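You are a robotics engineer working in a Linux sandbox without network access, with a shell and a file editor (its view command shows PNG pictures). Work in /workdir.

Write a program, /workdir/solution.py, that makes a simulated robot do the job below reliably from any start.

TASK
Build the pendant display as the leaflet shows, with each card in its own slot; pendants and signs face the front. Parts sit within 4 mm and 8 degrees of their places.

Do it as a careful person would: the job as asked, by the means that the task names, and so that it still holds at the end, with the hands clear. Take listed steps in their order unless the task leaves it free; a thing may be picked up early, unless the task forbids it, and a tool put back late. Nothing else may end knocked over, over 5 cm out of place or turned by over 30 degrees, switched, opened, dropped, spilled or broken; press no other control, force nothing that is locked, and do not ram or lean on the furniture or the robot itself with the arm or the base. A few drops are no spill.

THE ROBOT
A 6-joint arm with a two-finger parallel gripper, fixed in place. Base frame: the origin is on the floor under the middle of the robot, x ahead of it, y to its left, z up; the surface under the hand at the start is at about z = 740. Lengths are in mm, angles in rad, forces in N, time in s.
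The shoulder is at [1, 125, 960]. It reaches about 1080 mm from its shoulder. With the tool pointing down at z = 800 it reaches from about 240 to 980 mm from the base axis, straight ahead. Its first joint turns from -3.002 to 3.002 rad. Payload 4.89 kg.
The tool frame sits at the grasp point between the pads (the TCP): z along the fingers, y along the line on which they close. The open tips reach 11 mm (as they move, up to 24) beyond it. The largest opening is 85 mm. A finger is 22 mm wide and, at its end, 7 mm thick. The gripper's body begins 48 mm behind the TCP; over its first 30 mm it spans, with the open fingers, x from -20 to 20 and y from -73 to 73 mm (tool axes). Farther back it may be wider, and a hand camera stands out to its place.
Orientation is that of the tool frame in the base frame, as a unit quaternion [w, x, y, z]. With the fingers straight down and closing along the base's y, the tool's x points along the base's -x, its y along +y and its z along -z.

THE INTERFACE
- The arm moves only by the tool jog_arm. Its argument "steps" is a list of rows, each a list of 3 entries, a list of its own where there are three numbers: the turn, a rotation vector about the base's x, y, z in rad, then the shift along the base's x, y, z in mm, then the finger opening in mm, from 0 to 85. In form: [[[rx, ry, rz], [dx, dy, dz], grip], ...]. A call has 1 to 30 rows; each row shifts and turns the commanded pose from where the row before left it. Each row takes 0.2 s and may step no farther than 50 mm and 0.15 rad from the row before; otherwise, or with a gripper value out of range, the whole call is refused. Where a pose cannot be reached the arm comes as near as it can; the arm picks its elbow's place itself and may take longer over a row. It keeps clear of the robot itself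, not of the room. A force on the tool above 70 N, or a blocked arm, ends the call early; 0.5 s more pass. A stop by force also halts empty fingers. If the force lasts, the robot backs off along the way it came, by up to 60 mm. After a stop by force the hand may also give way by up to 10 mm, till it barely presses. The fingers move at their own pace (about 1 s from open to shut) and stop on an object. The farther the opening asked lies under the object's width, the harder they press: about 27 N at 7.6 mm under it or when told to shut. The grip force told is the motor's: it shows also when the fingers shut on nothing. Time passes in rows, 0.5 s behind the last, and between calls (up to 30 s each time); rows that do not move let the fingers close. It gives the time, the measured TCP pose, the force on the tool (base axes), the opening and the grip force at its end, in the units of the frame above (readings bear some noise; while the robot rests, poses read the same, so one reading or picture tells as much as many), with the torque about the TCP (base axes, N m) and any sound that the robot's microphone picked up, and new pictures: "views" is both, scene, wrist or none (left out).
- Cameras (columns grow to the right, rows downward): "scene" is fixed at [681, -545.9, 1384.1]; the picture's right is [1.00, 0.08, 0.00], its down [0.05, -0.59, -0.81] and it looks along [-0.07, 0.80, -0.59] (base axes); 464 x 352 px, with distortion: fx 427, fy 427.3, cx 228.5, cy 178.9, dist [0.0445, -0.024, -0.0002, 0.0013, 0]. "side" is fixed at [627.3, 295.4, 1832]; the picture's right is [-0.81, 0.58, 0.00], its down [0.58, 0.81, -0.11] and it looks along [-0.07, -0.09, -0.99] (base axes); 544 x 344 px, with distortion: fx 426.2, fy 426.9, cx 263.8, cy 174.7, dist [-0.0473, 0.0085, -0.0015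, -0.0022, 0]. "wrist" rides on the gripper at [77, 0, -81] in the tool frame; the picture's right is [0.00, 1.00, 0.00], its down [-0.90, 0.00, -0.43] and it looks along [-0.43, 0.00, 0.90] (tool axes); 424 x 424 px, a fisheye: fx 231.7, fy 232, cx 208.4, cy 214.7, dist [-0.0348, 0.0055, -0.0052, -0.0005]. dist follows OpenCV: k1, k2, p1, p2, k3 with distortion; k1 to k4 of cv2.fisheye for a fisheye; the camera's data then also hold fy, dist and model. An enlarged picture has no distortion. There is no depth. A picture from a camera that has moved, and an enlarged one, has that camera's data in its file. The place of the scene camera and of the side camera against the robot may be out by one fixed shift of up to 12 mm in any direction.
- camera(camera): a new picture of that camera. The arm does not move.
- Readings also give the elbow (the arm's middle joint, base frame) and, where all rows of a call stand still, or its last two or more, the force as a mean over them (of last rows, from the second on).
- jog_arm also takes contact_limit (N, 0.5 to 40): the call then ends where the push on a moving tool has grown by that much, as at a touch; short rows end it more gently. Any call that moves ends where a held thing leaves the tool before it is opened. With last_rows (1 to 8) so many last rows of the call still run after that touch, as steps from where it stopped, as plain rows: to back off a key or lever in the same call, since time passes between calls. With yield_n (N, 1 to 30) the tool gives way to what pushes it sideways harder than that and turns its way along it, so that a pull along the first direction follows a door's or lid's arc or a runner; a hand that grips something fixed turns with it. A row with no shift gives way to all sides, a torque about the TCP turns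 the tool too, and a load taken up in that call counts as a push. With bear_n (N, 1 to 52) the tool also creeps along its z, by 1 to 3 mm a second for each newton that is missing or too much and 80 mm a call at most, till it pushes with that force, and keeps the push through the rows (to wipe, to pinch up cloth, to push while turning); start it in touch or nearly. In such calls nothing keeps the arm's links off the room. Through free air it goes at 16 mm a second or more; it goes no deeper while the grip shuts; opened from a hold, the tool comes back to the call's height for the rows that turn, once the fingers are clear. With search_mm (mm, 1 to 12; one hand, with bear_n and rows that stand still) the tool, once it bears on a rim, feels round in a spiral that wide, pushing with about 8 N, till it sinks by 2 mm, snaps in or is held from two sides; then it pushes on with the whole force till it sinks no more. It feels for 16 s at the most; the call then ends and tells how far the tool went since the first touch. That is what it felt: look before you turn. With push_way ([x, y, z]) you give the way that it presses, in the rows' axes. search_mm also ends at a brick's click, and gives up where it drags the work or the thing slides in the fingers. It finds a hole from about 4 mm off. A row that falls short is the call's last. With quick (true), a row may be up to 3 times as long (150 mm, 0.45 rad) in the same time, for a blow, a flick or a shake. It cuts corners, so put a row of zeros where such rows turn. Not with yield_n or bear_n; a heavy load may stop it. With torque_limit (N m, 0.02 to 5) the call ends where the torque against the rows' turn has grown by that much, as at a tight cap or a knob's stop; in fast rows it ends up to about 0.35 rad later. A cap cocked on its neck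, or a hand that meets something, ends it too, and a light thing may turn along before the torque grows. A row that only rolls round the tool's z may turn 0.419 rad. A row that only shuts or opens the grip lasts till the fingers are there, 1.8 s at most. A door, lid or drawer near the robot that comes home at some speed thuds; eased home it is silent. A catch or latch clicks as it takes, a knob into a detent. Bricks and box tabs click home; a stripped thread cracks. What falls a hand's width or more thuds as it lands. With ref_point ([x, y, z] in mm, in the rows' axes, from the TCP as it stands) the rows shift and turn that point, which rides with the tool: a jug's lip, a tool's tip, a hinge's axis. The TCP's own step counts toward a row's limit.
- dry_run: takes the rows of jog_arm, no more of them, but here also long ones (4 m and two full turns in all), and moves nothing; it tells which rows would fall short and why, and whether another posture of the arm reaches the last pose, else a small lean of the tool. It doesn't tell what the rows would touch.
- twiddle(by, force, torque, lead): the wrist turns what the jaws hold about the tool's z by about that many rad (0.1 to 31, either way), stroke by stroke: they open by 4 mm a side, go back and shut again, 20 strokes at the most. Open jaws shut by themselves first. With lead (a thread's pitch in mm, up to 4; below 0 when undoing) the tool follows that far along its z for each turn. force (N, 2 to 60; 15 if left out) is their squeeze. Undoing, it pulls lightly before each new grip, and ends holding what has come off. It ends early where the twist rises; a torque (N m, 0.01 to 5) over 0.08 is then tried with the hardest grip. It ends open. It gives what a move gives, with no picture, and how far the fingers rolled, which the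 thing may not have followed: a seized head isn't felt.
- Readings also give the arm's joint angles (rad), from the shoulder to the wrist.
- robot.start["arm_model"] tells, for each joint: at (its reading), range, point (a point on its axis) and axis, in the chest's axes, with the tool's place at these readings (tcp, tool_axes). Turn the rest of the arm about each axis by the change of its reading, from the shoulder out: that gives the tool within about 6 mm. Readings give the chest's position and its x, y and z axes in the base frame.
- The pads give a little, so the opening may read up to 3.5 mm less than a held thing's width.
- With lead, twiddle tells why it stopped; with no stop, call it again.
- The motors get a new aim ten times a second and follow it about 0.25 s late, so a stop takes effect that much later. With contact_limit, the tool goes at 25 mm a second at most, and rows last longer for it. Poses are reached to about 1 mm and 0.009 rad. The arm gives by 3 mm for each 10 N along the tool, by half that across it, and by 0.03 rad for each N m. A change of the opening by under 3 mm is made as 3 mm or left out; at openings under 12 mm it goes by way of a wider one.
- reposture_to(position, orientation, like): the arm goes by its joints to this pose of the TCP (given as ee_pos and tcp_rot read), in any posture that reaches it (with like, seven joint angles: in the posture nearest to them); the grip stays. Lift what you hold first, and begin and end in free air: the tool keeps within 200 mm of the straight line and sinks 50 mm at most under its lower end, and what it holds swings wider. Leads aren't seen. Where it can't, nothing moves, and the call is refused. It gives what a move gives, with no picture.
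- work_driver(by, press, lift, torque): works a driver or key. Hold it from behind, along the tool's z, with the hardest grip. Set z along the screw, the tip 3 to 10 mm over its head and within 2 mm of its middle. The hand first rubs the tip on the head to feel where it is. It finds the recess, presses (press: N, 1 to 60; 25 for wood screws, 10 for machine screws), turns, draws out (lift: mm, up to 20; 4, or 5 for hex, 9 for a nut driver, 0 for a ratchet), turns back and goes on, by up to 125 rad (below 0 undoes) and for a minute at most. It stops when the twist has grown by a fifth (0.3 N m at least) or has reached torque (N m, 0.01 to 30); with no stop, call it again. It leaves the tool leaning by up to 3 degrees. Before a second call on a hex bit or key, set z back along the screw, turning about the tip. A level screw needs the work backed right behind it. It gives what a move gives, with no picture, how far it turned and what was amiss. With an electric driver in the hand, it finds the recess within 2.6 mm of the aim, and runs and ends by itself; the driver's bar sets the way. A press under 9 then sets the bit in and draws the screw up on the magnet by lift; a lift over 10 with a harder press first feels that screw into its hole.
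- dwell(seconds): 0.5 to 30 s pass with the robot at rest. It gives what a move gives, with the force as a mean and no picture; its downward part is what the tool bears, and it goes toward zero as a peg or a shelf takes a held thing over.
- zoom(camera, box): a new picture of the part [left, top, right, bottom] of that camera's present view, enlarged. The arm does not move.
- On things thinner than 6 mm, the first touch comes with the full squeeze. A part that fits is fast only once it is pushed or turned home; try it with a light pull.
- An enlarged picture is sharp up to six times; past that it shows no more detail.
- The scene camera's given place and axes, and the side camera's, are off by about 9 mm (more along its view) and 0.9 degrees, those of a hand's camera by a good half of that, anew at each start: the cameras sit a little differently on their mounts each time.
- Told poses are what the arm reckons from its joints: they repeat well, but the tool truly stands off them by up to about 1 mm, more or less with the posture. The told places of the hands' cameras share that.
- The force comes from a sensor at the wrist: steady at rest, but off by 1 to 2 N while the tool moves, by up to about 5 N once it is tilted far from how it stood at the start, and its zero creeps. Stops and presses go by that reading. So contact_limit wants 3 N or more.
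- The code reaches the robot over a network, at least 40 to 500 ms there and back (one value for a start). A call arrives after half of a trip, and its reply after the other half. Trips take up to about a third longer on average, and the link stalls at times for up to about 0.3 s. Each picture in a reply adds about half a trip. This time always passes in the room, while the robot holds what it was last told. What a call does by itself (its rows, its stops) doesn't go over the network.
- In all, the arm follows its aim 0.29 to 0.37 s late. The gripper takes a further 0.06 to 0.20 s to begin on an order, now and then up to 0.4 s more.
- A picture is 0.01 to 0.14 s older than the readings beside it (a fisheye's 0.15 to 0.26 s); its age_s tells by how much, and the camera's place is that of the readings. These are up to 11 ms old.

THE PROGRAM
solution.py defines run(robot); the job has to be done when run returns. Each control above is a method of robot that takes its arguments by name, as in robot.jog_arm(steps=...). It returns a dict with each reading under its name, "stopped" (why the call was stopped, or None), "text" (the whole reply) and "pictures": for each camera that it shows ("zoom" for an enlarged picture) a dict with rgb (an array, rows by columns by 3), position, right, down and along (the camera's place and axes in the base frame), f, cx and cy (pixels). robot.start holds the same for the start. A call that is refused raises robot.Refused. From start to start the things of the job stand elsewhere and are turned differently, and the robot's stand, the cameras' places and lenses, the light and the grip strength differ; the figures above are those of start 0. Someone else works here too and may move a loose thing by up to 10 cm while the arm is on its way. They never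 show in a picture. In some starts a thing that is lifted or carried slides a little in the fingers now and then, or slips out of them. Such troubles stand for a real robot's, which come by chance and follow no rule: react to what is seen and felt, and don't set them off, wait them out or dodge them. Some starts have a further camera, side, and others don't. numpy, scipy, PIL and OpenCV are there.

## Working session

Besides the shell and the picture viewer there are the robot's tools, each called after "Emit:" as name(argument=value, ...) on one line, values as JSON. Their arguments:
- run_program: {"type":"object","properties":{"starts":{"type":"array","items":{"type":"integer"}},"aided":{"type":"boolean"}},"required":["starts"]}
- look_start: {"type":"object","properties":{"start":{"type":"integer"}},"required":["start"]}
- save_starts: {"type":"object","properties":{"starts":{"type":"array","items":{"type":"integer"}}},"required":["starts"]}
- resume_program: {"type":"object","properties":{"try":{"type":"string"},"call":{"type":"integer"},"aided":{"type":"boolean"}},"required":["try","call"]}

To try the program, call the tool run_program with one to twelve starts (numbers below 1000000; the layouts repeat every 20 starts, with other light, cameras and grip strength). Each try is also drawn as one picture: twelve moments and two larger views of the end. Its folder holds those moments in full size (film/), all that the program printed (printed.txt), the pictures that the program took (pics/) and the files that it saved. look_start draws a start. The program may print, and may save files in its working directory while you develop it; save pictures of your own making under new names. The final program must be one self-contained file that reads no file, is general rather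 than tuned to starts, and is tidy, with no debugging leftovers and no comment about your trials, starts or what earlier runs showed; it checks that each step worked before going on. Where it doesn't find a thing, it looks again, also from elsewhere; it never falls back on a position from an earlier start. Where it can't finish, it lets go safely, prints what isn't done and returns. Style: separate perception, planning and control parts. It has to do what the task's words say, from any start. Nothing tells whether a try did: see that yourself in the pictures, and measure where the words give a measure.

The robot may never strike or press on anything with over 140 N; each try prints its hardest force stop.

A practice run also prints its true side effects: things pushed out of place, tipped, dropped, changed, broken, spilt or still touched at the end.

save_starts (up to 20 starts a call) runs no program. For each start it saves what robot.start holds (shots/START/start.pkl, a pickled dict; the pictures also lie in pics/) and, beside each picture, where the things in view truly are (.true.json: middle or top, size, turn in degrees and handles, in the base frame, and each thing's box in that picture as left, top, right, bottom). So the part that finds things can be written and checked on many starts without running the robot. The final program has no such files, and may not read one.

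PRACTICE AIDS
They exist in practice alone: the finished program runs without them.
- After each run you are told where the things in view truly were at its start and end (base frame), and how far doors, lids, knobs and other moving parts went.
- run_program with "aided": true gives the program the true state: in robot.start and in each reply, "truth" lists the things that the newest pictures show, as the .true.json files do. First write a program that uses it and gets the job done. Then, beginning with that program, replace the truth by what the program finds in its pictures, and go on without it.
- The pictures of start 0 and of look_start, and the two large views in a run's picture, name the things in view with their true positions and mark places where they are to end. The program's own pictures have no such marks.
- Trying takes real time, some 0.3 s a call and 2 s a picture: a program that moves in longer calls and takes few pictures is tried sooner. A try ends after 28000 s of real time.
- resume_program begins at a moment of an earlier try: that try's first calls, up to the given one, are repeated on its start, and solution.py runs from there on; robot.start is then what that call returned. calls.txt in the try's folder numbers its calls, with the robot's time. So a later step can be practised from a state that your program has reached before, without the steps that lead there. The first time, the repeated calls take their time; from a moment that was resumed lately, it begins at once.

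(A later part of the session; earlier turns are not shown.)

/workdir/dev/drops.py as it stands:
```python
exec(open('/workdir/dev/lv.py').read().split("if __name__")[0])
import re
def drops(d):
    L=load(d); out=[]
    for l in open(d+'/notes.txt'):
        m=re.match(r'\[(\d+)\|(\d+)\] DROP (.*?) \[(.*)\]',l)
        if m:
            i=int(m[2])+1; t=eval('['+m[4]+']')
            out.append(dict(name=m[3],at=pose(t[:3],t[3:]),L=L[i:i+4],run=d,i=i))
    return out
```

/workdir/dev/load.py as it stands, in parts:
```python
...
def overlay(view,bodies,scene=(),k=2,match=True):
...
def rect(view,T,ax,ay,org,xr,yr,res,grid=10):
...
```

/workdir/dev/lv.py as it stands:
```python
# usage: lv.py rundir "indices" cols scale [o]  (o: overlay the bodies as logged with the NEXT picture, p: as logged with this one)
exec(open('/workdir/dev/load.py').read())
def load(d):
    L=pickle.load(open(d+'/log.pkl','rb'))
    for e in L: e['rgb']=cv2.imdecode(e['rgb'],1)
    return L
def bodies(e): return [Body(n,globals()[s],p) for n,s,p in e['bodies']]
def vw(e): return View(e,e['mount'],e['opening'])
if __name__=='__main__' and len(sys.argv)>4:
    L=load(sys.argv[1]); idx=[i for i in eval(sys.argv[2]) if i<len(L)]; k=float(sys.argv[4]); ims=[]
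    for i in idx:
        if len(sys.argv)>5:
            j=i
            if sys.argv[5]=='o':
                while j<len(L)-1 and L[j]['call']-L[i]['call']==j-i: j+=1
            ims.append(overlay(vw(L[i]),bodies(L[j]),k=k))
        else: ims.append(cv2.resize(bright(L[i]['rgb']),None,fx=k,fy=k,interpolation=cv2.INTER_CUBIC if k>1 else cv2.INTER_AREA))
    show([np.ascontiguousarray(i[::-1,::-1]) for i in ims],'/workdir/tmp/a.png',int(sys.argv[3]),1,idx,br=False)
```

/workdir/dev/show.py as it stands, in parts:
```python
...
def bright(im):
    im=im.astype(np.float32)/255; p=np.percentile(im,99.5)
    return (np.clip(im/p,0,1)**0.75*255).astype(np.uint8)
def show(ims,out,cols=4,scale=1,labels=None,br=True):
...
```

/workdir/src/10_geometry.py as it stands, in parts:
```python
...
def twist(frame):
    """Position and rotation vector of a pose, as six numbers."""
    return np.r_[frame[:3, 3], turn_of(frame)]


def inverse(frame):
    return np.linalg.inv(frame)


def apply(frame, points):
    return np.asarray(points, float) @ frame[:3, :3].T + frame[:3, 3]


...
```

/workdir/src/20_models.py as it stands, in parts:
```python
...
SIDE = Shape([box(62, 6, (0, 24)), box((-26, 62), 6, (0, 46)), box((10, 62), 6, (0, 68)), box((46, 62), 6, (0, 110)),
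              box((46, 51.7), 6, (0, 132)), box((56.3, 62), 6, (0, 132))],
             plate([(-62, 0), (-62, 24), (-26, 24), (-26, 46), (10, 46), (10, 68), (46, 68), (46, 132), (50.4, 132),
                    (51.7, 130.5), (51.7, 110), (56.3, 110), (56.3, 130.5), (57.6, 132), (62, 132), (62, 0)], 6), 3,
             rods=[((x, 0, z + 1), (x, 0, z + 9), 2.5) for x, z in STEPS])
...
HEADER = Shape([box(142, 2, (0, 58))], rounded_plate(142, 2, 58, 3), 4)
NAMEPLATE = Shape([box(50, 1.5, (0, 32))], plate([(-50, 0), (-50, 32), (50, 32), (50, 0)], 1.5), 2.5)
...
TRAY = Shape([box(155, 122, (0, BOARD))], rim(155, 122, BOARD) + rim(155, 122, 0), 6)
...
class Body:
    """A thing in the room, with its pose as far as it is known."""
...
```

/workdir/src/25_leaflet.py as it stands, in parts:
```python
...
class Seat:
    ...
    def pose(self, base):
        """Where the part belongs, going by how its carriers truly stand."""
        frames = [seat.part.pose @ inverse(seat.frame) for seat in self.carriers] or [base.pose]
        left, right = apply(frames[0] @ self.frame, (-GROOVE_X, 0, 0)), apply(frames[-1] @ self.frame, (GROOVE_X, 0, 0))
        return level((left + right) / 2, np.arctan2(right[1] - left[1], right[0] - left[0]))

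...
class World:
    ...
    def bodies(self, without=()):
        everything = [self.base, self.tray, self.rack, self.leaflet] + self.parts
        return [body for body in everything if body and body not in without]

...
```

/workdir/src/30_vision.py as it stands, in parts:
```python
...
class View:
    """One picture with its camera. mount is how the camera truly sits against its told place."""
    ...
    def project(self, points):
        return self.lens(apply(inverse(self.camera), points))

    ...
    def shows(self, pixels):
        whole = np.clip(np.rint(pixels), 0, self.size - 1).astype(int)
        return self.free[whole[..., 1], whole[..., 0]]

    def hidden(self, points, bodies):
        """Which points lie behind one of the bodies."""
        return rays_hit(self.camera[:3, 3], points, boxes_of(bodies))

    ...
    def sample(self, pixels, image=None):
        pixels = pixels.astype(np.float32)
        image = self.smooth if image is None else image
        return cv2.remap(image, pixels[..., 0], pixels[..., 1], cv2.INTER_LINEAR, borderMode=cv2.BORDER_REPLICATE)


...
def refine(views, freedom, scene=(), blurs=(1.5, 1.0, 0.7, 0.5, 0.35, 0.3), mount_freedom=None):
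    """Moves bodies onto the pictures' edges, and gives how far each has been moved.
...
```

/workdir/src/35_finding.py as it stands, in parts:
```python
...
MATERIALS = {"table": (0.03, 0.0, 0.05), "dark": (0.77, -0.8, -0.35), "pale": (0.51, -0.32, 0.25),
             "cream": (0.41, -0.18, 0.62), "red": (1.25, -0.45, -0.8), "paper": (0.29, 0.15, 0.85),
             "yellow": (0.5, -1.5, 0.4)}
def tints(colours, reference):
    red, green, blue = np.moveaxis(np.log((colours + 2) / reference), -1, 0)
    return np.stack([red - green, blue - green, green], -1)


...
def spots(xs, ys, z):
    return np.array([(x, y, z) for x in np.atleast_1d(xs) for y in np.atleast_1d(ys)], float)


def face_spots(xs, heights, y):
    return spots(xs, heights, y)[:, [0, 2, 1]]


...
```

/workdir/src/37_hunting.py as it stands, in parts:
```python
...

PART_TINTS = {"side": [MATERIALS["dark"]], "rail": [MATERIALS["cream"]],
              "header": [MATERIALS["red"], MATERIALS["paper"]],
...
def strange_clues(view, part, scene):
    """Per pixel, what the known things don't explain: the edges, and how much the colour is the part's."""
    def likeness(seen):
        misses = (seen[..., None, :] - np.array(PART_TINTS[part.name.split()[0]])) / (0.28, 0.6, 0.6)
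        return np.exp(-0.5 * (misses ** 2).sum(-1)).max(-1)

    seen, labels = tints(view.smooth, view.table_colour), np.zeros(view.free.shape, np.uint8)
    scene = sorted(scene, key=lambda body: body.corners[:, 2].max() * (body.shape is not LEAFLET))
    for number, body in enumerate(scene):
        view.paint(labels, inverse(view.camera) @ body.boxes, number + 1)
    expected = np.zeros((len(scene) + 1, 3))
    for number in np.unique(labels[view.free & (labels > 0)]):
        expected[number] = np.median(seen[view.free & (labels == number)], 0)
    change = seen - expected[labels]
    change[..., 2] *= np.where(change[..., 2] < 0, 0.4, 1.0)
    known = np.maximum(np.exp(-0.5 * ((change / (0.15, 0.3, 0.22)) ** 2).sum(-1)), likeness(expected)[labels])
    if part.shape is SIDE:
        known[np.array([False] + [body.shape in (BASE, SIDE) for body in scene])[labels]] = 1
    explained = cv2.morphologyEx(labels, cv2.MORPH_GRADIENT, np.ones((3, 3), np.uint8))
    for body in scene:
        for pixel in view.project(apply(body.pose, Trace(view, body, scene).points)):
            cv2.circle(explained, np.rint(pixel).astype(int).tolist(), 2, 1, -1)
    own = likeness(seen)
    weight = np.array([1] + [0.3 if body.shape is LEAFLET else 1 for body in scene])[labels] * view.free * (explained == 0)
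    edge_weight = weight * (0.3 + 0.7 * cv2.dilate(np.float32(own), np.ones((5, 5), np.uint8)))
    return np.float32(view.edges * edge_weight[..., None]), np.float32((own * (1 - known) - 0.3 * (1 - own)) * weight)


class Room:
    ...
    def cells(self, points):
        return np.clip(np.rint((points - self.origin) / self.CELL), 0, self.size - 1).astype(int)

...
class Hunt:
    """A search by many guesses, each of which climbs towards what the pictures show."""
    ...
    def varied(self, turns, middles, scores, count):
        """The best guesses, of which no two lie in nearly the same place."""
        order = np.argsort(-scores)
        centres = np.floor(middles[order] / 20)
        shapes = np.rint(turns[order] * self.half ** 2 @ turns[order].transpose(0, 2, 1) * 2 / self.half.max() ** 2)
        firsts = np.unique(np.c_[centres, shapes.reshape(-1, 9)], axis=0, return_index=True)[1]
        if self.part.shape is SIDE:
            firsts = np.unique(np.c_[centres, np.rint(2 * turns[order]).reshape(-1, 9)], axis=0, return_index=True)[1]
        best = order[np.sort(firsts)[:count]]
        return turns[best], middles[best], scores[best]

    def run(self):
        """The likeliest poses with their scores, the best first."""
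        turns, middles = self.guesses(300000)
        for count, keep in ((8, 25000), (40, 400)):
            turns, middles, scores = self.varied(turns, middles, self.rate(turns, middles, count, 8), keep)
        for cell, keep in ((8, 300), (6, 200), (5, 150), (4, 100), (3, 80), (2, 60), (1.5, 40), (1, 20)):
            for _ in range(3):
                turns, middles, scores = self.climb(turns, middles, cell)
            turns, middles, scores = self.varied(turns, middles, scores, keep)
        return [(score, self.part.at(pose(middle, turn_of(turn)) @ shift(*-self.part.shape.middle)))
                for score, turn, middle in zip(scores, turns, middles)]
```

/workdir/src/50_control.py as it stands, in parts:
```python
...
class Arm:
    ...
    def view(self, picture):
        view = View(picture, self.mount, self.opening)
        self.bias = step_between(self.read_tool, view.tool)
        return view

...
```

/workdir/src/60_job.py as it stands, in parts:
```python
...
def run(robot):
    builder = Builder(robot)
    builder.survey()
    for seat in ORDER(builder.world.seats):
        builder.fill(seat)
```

View /workdir/tmp/a.png

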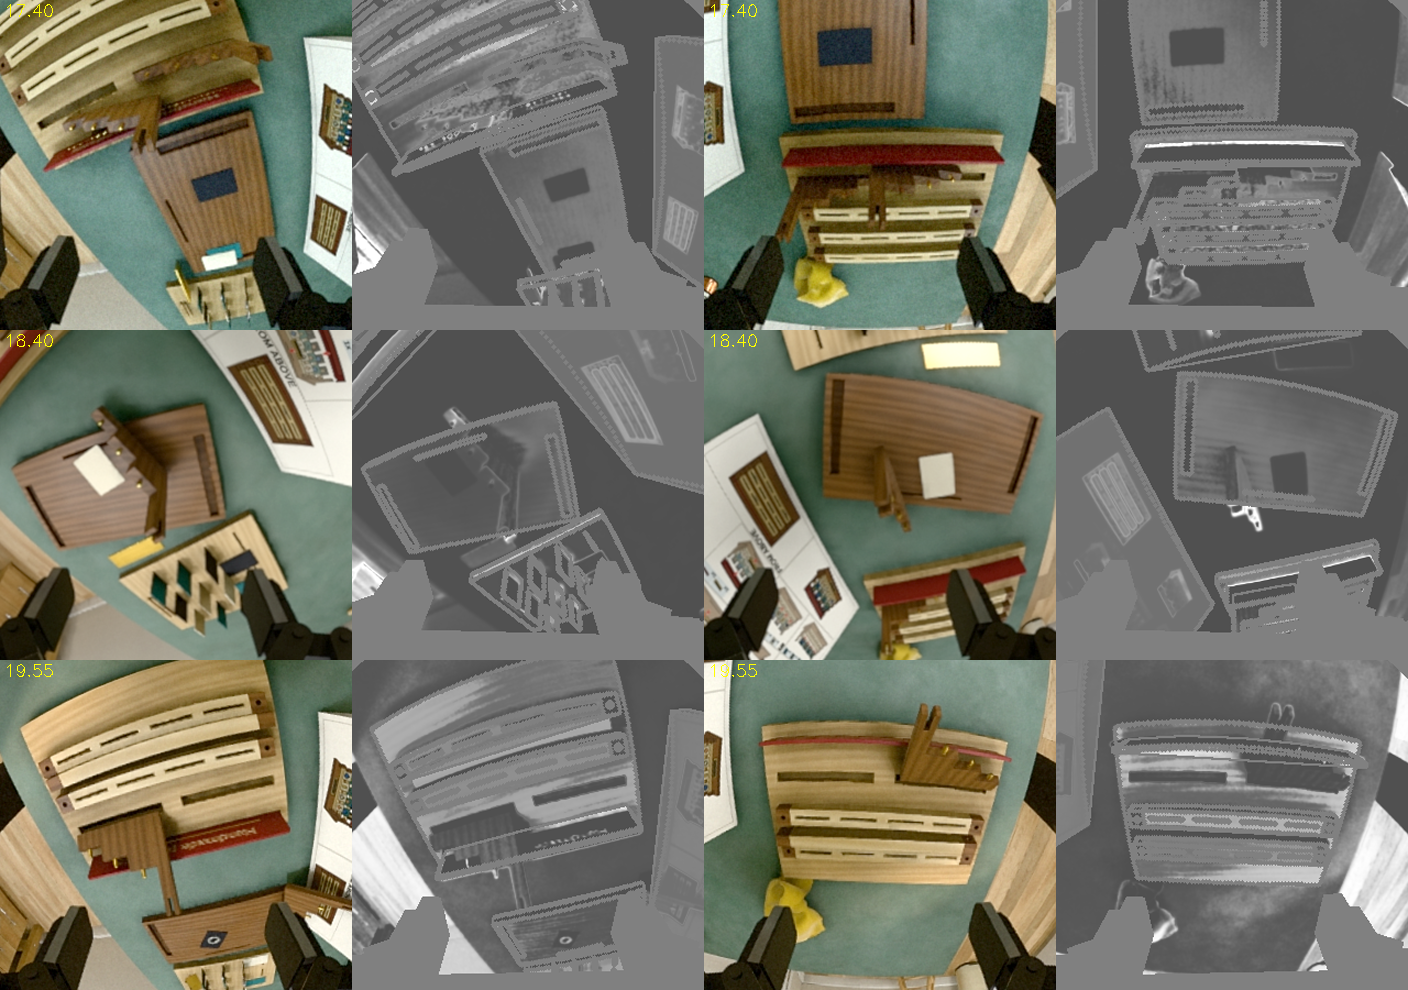

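```bash
cd /workdir; cat > tmp/t28.py <<'E'
exec(open('/workdir/dev/drops.py').read())
for k in (17,18,19):
    D=drops(f'runs/012_start{k}')[0]; L=load(f'runs/012_start{k}')
    B=bodies(D['L'][0])
    for i in (0,1,2,5,6,7):
        e=L[i]
        if e.get('model')!='fisheye': continue
        v=View(e,D['L'][0]['mount'],e['opening']); row=[]
        for b in B:
            if b.shape is SIDE:
                for y in(-6,6):
                    P=apply(b.pose,face_spots((20,35,55),(45,60),y*1.05))
                    if not v.hidden(P,B).any() and v.shows(v.project(P)).all(): row.append(tints(np.median(v.sample(v.project(P)[None])[0],0),v.table_colour).round(2))
        P=apply(B[1].pose,spots((-100,0,100),(26,78),18)); 
        print(k,i,*row,'tray',tints(np.median(v.sample(v.project(P)[None])[0],0),v.table_colour).round(2))
E
python3 tmp/t28.py
```

```text
17 0 [ 0.87 -1.49 -0.57] [ 0.81 -1.69 -0.62] tray [ 0.6  -0.54 -0.08]
17 1 [ 0.87 -1.83 -1.07] [ 0.74 -1.43 -0.84] tray [ 0.58 -0.73 -0.24]
17 2 [ 0.92 -1.59 -1.06] [ 0.88 -1.59 -1.1 ] tray [ 0.48 -0.19  0.46]
17 6 [ 1.01 -1.38 -1.38] [ 0.78 -1.46 -0.89] tray [ 0.54 -0.28  0.35]
17 7 [ 0.74 -1.22 -0.63] [ 0.72 -1.25 -0.67] tray [ 0.55 -0.62 -0.29]
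18 0 [ 0.68 -1.33 -0.64] [ 0.7  -1.45 -0.73] tray [ 0.5  -0.51 -0.08]
18 1 [ 0.74 -1.79 -1.16] [ 0.64 -1.57 -0.96] tray [ 0.39 -0.34  0.07]
18 2 [ 0.69 -1.7  -0.99] tray [ 0.49 -0.76 -0.43]
18 6 [ 0.77 -1.72 -1.02] [ 0.73 -1.31 -0.86] tray [ 0.36 -0.16  0.52]
18 7 [ 0.63 -1.05 -0.71] [ 0.62 -1.04 -0.8 ] tray [ 0.48 -0.62 -0.28]
19 0 [ 0.77 -1.74 -0.64] [ 0.75 -1.84 -0.73] tray [ 0.48 -0.32  0.15]
19 1 [ 0.74 -1.82 -1.1 ] [ 0.69 -1.57 -0.97] tray [ 0.54 -1.07 -0.5 ]
19 2 [ 0.8  -1.82 -1.03] [ 0.69 -1.78 -0.94] tray [ 0.36 -0.17  0.44]
19 6 [ 0.89 -1.72 -1.34] [ 0.72 -1.4  -0.9 ] tray [ 0.51 -0.36 -0.37]
19 7 [ 0.6  -1.18 -0.54] [ 0.63 -1.48 -0.7 ] tray [ 0.48 -0.6  -0.18]
```

```bash
cd /workdir; python3 - <<'E'
p='/workdir/src/37_hunting.py'; s=open(p).read()
s=s.replace('''{"side": [MATERIALS["dark"]],''','''{"side": [MATERIALS["dark"], (0.8, -1.6, -1.0)],''')
s=s.replace('''    return np.float32(view.edges * edge_weight[..., None]), np.float32((own * (1 - known) - 0.3 * (1 - own)) * weight)
''','''    colour = np.float32(own * (1 - known) * weight)
    colour = np.maximum(colour - cv2.GaussianBlur(colour, (0, 0), 30), 0) - 0.3 * (1 - own) * weight
    return np.float32(view.edges * edge_weight[..., None]), np.float32(colour)
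''')
old=s[s.index("        centres = np.floor"):s.index("        best = order[np.sort")]
s=s.replace(old,'''        cells = np.c_[np.floor(middles / 20), np.rint(1.5 * turns).reshape(-1, 9)]
        firsts = np.unique(cells[order], axis=0, return_index=True)[1]
''')
s=s.replace("(1.5, 40), (1, 20))","(1.5, 40), (1, 24))")
open(p,'w').write(s)
E
(OMP_NUM_THREADS=1 python3 tmp/t23.py "[17]" 1 > tmp/o1.txt 2>&1 &  OMP_NUM_THREADS=1 python3 tmp/t23.py "[18,19]" 2 > tmp/o2.txt 2>&1; wait); cat tmp/o1.txt tmp/o2.txt
```

```text
17 15 nameplate 11+2s 0.85/0.87 other 0.73/0.65 cl -0.5 brass nam [-0.  1.  0.] 14 14
17 21 black rin 13+2s 0.67/0.83 other 0.39/0.62 cl 0.3 display b [  5. -66. -41.] 0 179
17 27 teal ring 13+2s 0.77/0.95 other 0.41/0.80 cl 1.0 ring pend [-0.  1. -1.] 90 90
17 33 white rin 14+2s 1.54/0.98 other 1.04/0.49 cl 1.0 ring pend [-0.  1. -1.] 90 90
17 40 side 15+4s 0.53/0.50 other 0.51/0.47 cl -1.5 display b [-23. -39. -71.] 0 88
17 47 side 15+3s 0.57/0.71 other 0.41/0.59 cl -2.8 stepped s [-1.  0.  1.] 4 4
17 55 rail 15+4s 0.88/0.85 other 0.79/0.64 cl 0.6 slotted r [-1.  0. -0.] 22 158
17 63 rail 13+5s 0.79/0.89 other 0.73/0.63 cl -3.2 slotted r [-2.  0.  1.] 15 166
18 15 nameplate 12+2s 1.17/0.95 other 0.69/0.54 cl 8.2 brass nam [0. 0. 0.] 90 90
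18 21 black rin 13+2s 1.32/0.90 other 0.80/0.85 cl -3.5 round pen [ -7. -44.  18.] 7 90
18 27 teal ring 13+2s 0.66/0.91 other 0.43/0.51 cl -7.0 ring pend [ 1. -0.  4.] 90 91
18 33 white rin 12+2s 1.90/0.98 other 1.21/0.56 cl 0.7 ring pend [ 1.  0. -1.] 90 90
18 40 side 16+3s 0.57/0.65 other 0.62/0.49 cl -1.0 stepped s [ 0.  1. -0.] 0 0
18 47 side 15+4s 0.94/0.75 other 0.70/0.33 cl 18.6 stepped s [ 0. -1.  0.] 90 90
18 55 rail 14+4s 0.90/0.76 other 0.78/0.58 cl -1.1 slotted r [1. 0. 1.] 0 180
19 15 nameplate 12+2s 1.27/0.79 other 0.75/0.49 cl -3.2 brass nam [ 0. -0. -2.] 67 112
19 21 black rin 13+2s 1.72/0.95 other 0.88/0.60 cl -3.7 display b [  7.  26. -10.] 0 90
19 27 teal ring 13+2s 0.80/0.92 other 0.57/0.46 cl -3.9 ring pend [-1. -0.  0.] 90 90
19 33 white rin 15+1s 0.92/0.93 other 0.95/0.69 cl -1.3 ring pend [-0. -0. -1.] 90 90
19 40 side 14+4s 0.82/0.62 other 0.56/0.42 cl -4.2 stepped s [-1. -0.  1.] 44 51
19 47 side 14+4s 0.58/0.80 other 0.42/0.46 cl -6.6 stepped s [-0. -0. -1.] 52 52
19 55 rail 14+4s 0.67/0.58 other 0.61/0.59 cl 40.0 stepped s [ 17. 181.  59.] 45 126
19 65 header 14+4s 0.99/0.86 other 0.74/0.75 cl -1.3 header si [-1. -0. -1.] 90 90
```

```bash
cd /workdir; cp -r src src_old; grep -h " grip " runs/011_start11/notes.txt | awk '{print $3}' | tr '\n' ' '; echo; grep -h -B3 -A1 "left the tool\|held thing" runs/01[01]_*/notes.txt | cut -c1-170 | head -40; cat > tmp/t29.py <<'E'
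exec(open('/workdir/dev/lv.py').read().split("if __name__")[0])
L=load('runs/011_start11'); ims=[]
e=L[-1]; v=vw(e); B=bodies(e)
h=[b for b in B if b.shape is HEADER][0]; n=[b for b in B if b.shape is NAMEPLATE][0]
ims.append(rect(v,h.pose,(1,0,0),(0,0,1),(0,-2,0),(-150,150),(-15,60),0.3))
for e in L[8:10]:
    v=vw(e); n=[b for b in bodies(L[20]) if b.shape is NAMEPLATE][0]
    ims.append(rect(v,n.pose,(1,0,0),(0,0,1),(0,-1.5,0),(-60,60),(-6,36),0.15,5))
show(ims,'tmp/a.png',1,1,br=False)
E
python3 tmp/t29.py
```

```text
12.0 12.0 24.1 24.1 24.1 2.0 2.0 2.0 2.0 2.0 2.0 2.0 2.0 2.0 2.0 2.0 2.0 2.8 3.9 
[301|125] pick header 0.81 [ 0.018  0.014 -0.011 -0.001  0.    -0.   ]
[303|125] grip 4.2 [-0.3 -0.7  0.4]
[305|125] TEXT []
[305|125] STOP stopped in row 5: the held thing left the tool; the comman [ 0.2 -0.2 -0.6]
[305|125] TROUBLE header the arm was stopped on its way (stopped in row 5: the held thing left the tool; the commanded pose is now the measured one) tool [466.104 430.417
--
[74|32] pick rail 0.93 [ 0.752  0.123  0.104  0.    -0.001  0.001]
[77|34] pick rail 0.91 [ 0.295  0.107 -0.112  0.    -0.001  0.   ]
[79|34] grip 24.0 [0.1 0.  1.3]
[81|34] STOP stopped in row 11: the held thing left the tool; the comma [-0.5  0.6 -0.3]
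[81|34] TROUBLE bottom rail the part slipped out of the fingers tool [313.102 555.318 842.385  -0.331   3.123   0.005]
--
[342|128] pick nameplate 0.89 [ 0.21  -0.618  0.125 -0.025 -0.     0.001]
[344|128] grip 2.8 [-1.6 -0.5 -0.1]
[346|128] TEXT ['heard: thud']
[346|128] STOP stopped in row 13: the held thing left the tool; the comma [-1.  -0.6 -1.3]
[346|128] TROUBLE nameplate the part slipped out of the fingers tool [510.564 264.749 949.146   1.156   2.844   0.226]
```

View /workdir/tmp/a.png

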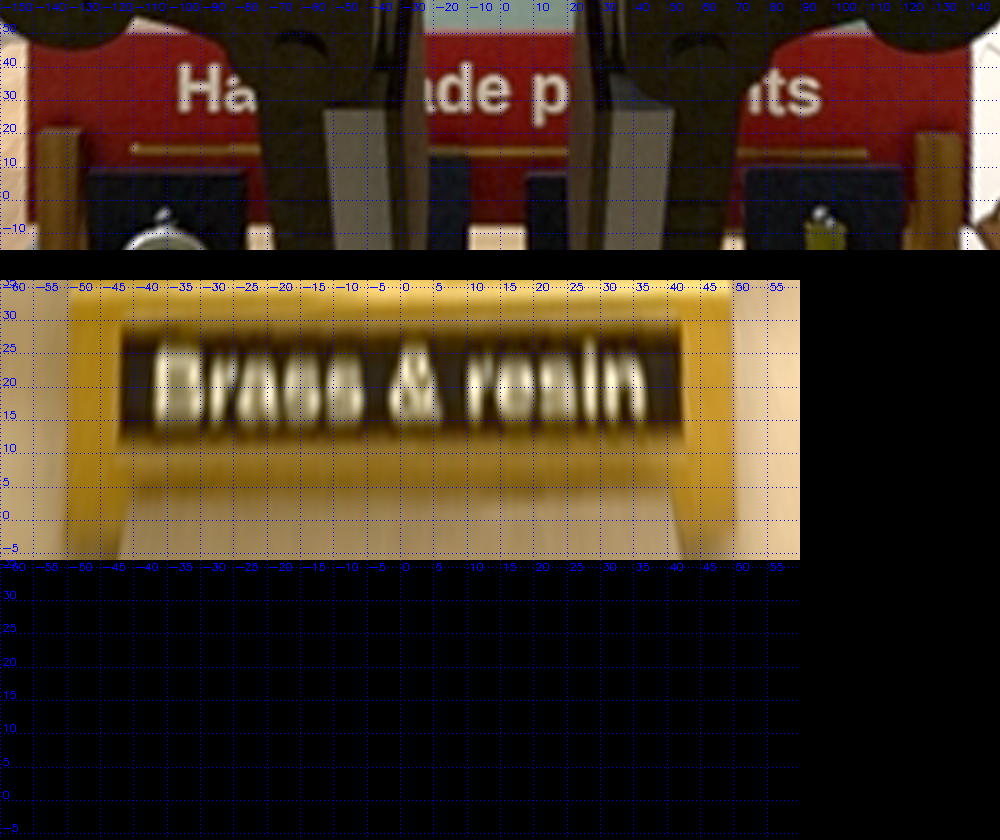

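```bash
cd /workdir; cat > tmp/t29.py <<'E'
exec(open('/workdir/dev/drops.py').read())
ims=[]
for k in (17,19):
    D=drops(f'runs/012_start{k}')[0]; views=[vw(e) for e in D['L']]; scene=bodies(D['L'][0])
    g=Hunt(views,Body('nameplate',NAMEPLATE,D['at']),scene,scene[0].pose[2,3],60).run()[0][1]
    refine(views,{g:(2,2,2,0.05,0.05,0.05)},scene)
    for v in views[::3]: ims.append(rect(v,g.pose,(1,0,0),(0,0,1),(0,0,0),(-60,60),(-6,38),0.3,10))
L=load('runs/011_start11'); e=L[-1]; v=vw(e); n=[b for b in bodies(e) if b.shape is NAMEPLATE][0]
ims.append(rect(v,n.pose,(1,0,0),(0,0,1),(0,-1.5,0),(-60,60),(-6,38),0.3,10))
# the emptied tray
e=drops('runs/012_start19')[-1]; v=vw(e['L'][0]); t=[b for b in bodies(e['L'][0]) if b.shape is TRAY][0]
for i in (0,3): ims.append(rect(vw(e['L'][i]),t.pose,(1,0,0),(0,1,0),(0,0,18),(-165,165),(-130,0),0.82,20))
show(ims,'tmp/a.png',3,1.2,br=False)
E
python3 tmp/t29.py
```

```text
(no output)
```

View /workdir/tmp/a.png

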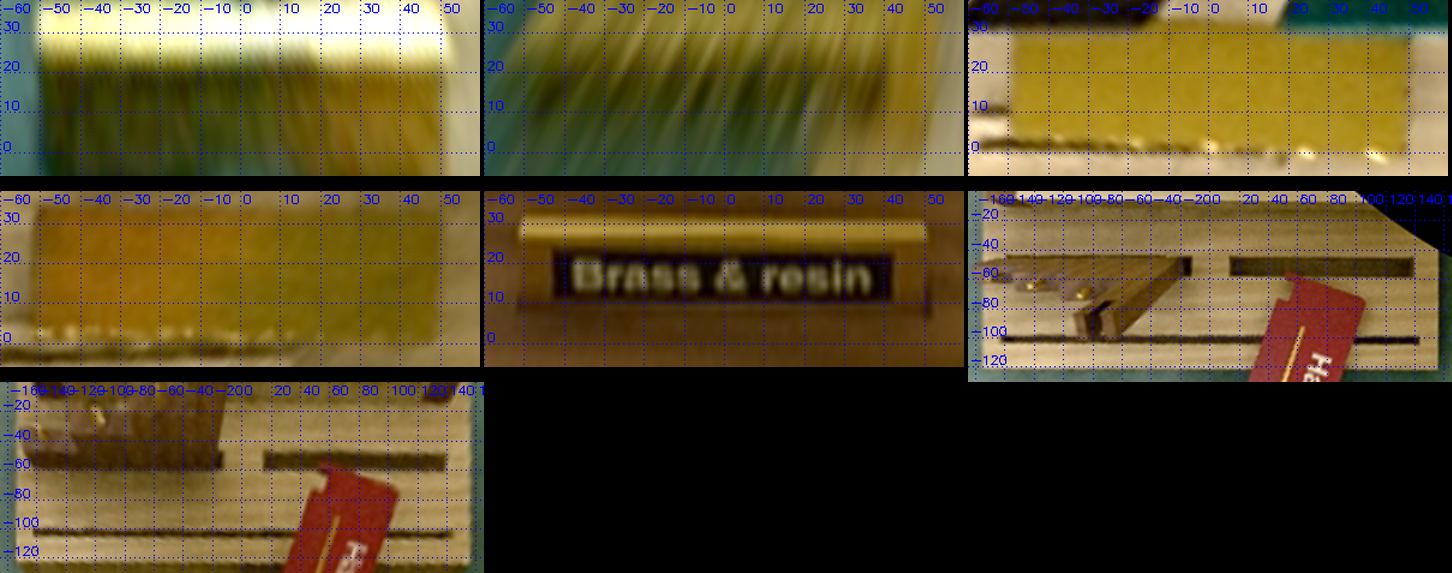

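```bash
cd /workdir; cat > tmp/t30.py <<'E'
exec(open('/workdir/dev/drops.py').read())
L=load('runs/011_start11')
for i in (8,9,-1):
    for t in L[i]['truth'] or []:
        if t['name'][:3] in('bra','hea','dis'): print(i,{k:v for k,v in t.items() if k!='box'})
e=L[-1]; v=vw(e); B=bodies(e); n=[b for b in B if b.shape is NAMEPLATE][0]; print(n.middle,B[0].pose[:3,3],twist(inverse(B[0].pose)@n.pose))
ims=[overlay(v,[n,B[0]],B,k=1.2)]
L=load('runs/011_start7')
for e in L[128:132]: ims.append(bright(e['rgb']))
show(ims,'tmp/a.png',3,1,br=False)
E
python3 tmp/t30.py
```

```text
8 {'name': 'display base', 'centre': [591.0, 150.0, 749.0], 'size': [290.0, 170.0, 18.0], 'yaw': 48.0, 'tilt': 0, 'foot_top_z': [740.0, 758.0]}
8 {'name': 'header sign', 'centre': [450.0, 276.0, 773.0], 'size': [284.0, 4.0, 58.0], 'yaw': -135.0, 'tilt': 0, 'foot_top_z': [744.0, 802.0]}
8 {'name': 'brass nameplate', 'centre': [710.0, -138.0, 773.0], 'size': [100.0, 3.0, 32.0], 'yaw': -47.0, 'tilt': 0, 'foot_top_z': [757.0, 789.0]}
9 {'name': 'display base', 'centre': [591.0, 150.0, 749.0], 'size': [290.0, 170.0, 18.0], 'yaw': 48.0, 'tilt': 0, 'foot_top_z': [740.0, 758.0]}
9 {'name': 'header sign', 'centre': [450.0, 276.0, 773.0], 'size': [284.0, 4.0, 58.0], 'yaw': -135.0, 'tilt': 0, 'foot_top_z': [744.0, 802.0]}
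9 {'name': 'brass nameplate', 'centre': [710.0, -138.0, 773.0], 'size': [100.0, 3.0, 32.0], 'yaw': -47.0, 'tilt': 0, 'foot_top_z': [757.0, 789.0]}
-1 {'name': 'display base', 'centre': [591.0, 150.0, 749.0], 'size': [290.0, 170.0, 18.0], 'yaw': 48.0, 'tilt': 0, 'foot_top_z': [740.0, 758.0]}
-1 {'name': 'header sign', 'centre': [541.0, 196.0, 879.0], 'size': [284.0, 4.0, 58.0], 'yaw': 48.0, 'tilt': 0, 'foot_top_z': [850.0, 908.0]}
-1 {'name': 'brass nameplate', 'centre': [642.0, 103.0, 764.0], 'size': [100.0, 3.0, 32.0], 'yaw': 48.0, 'tilt': 6, 'foot_top_z': [748.0, 780.0]}
[640.32  103.401 764.86 ] [590.524 149.114 740.87 ] [ -0.402 -67.778   7.991  -0.011  -0.008  -0.001]
```

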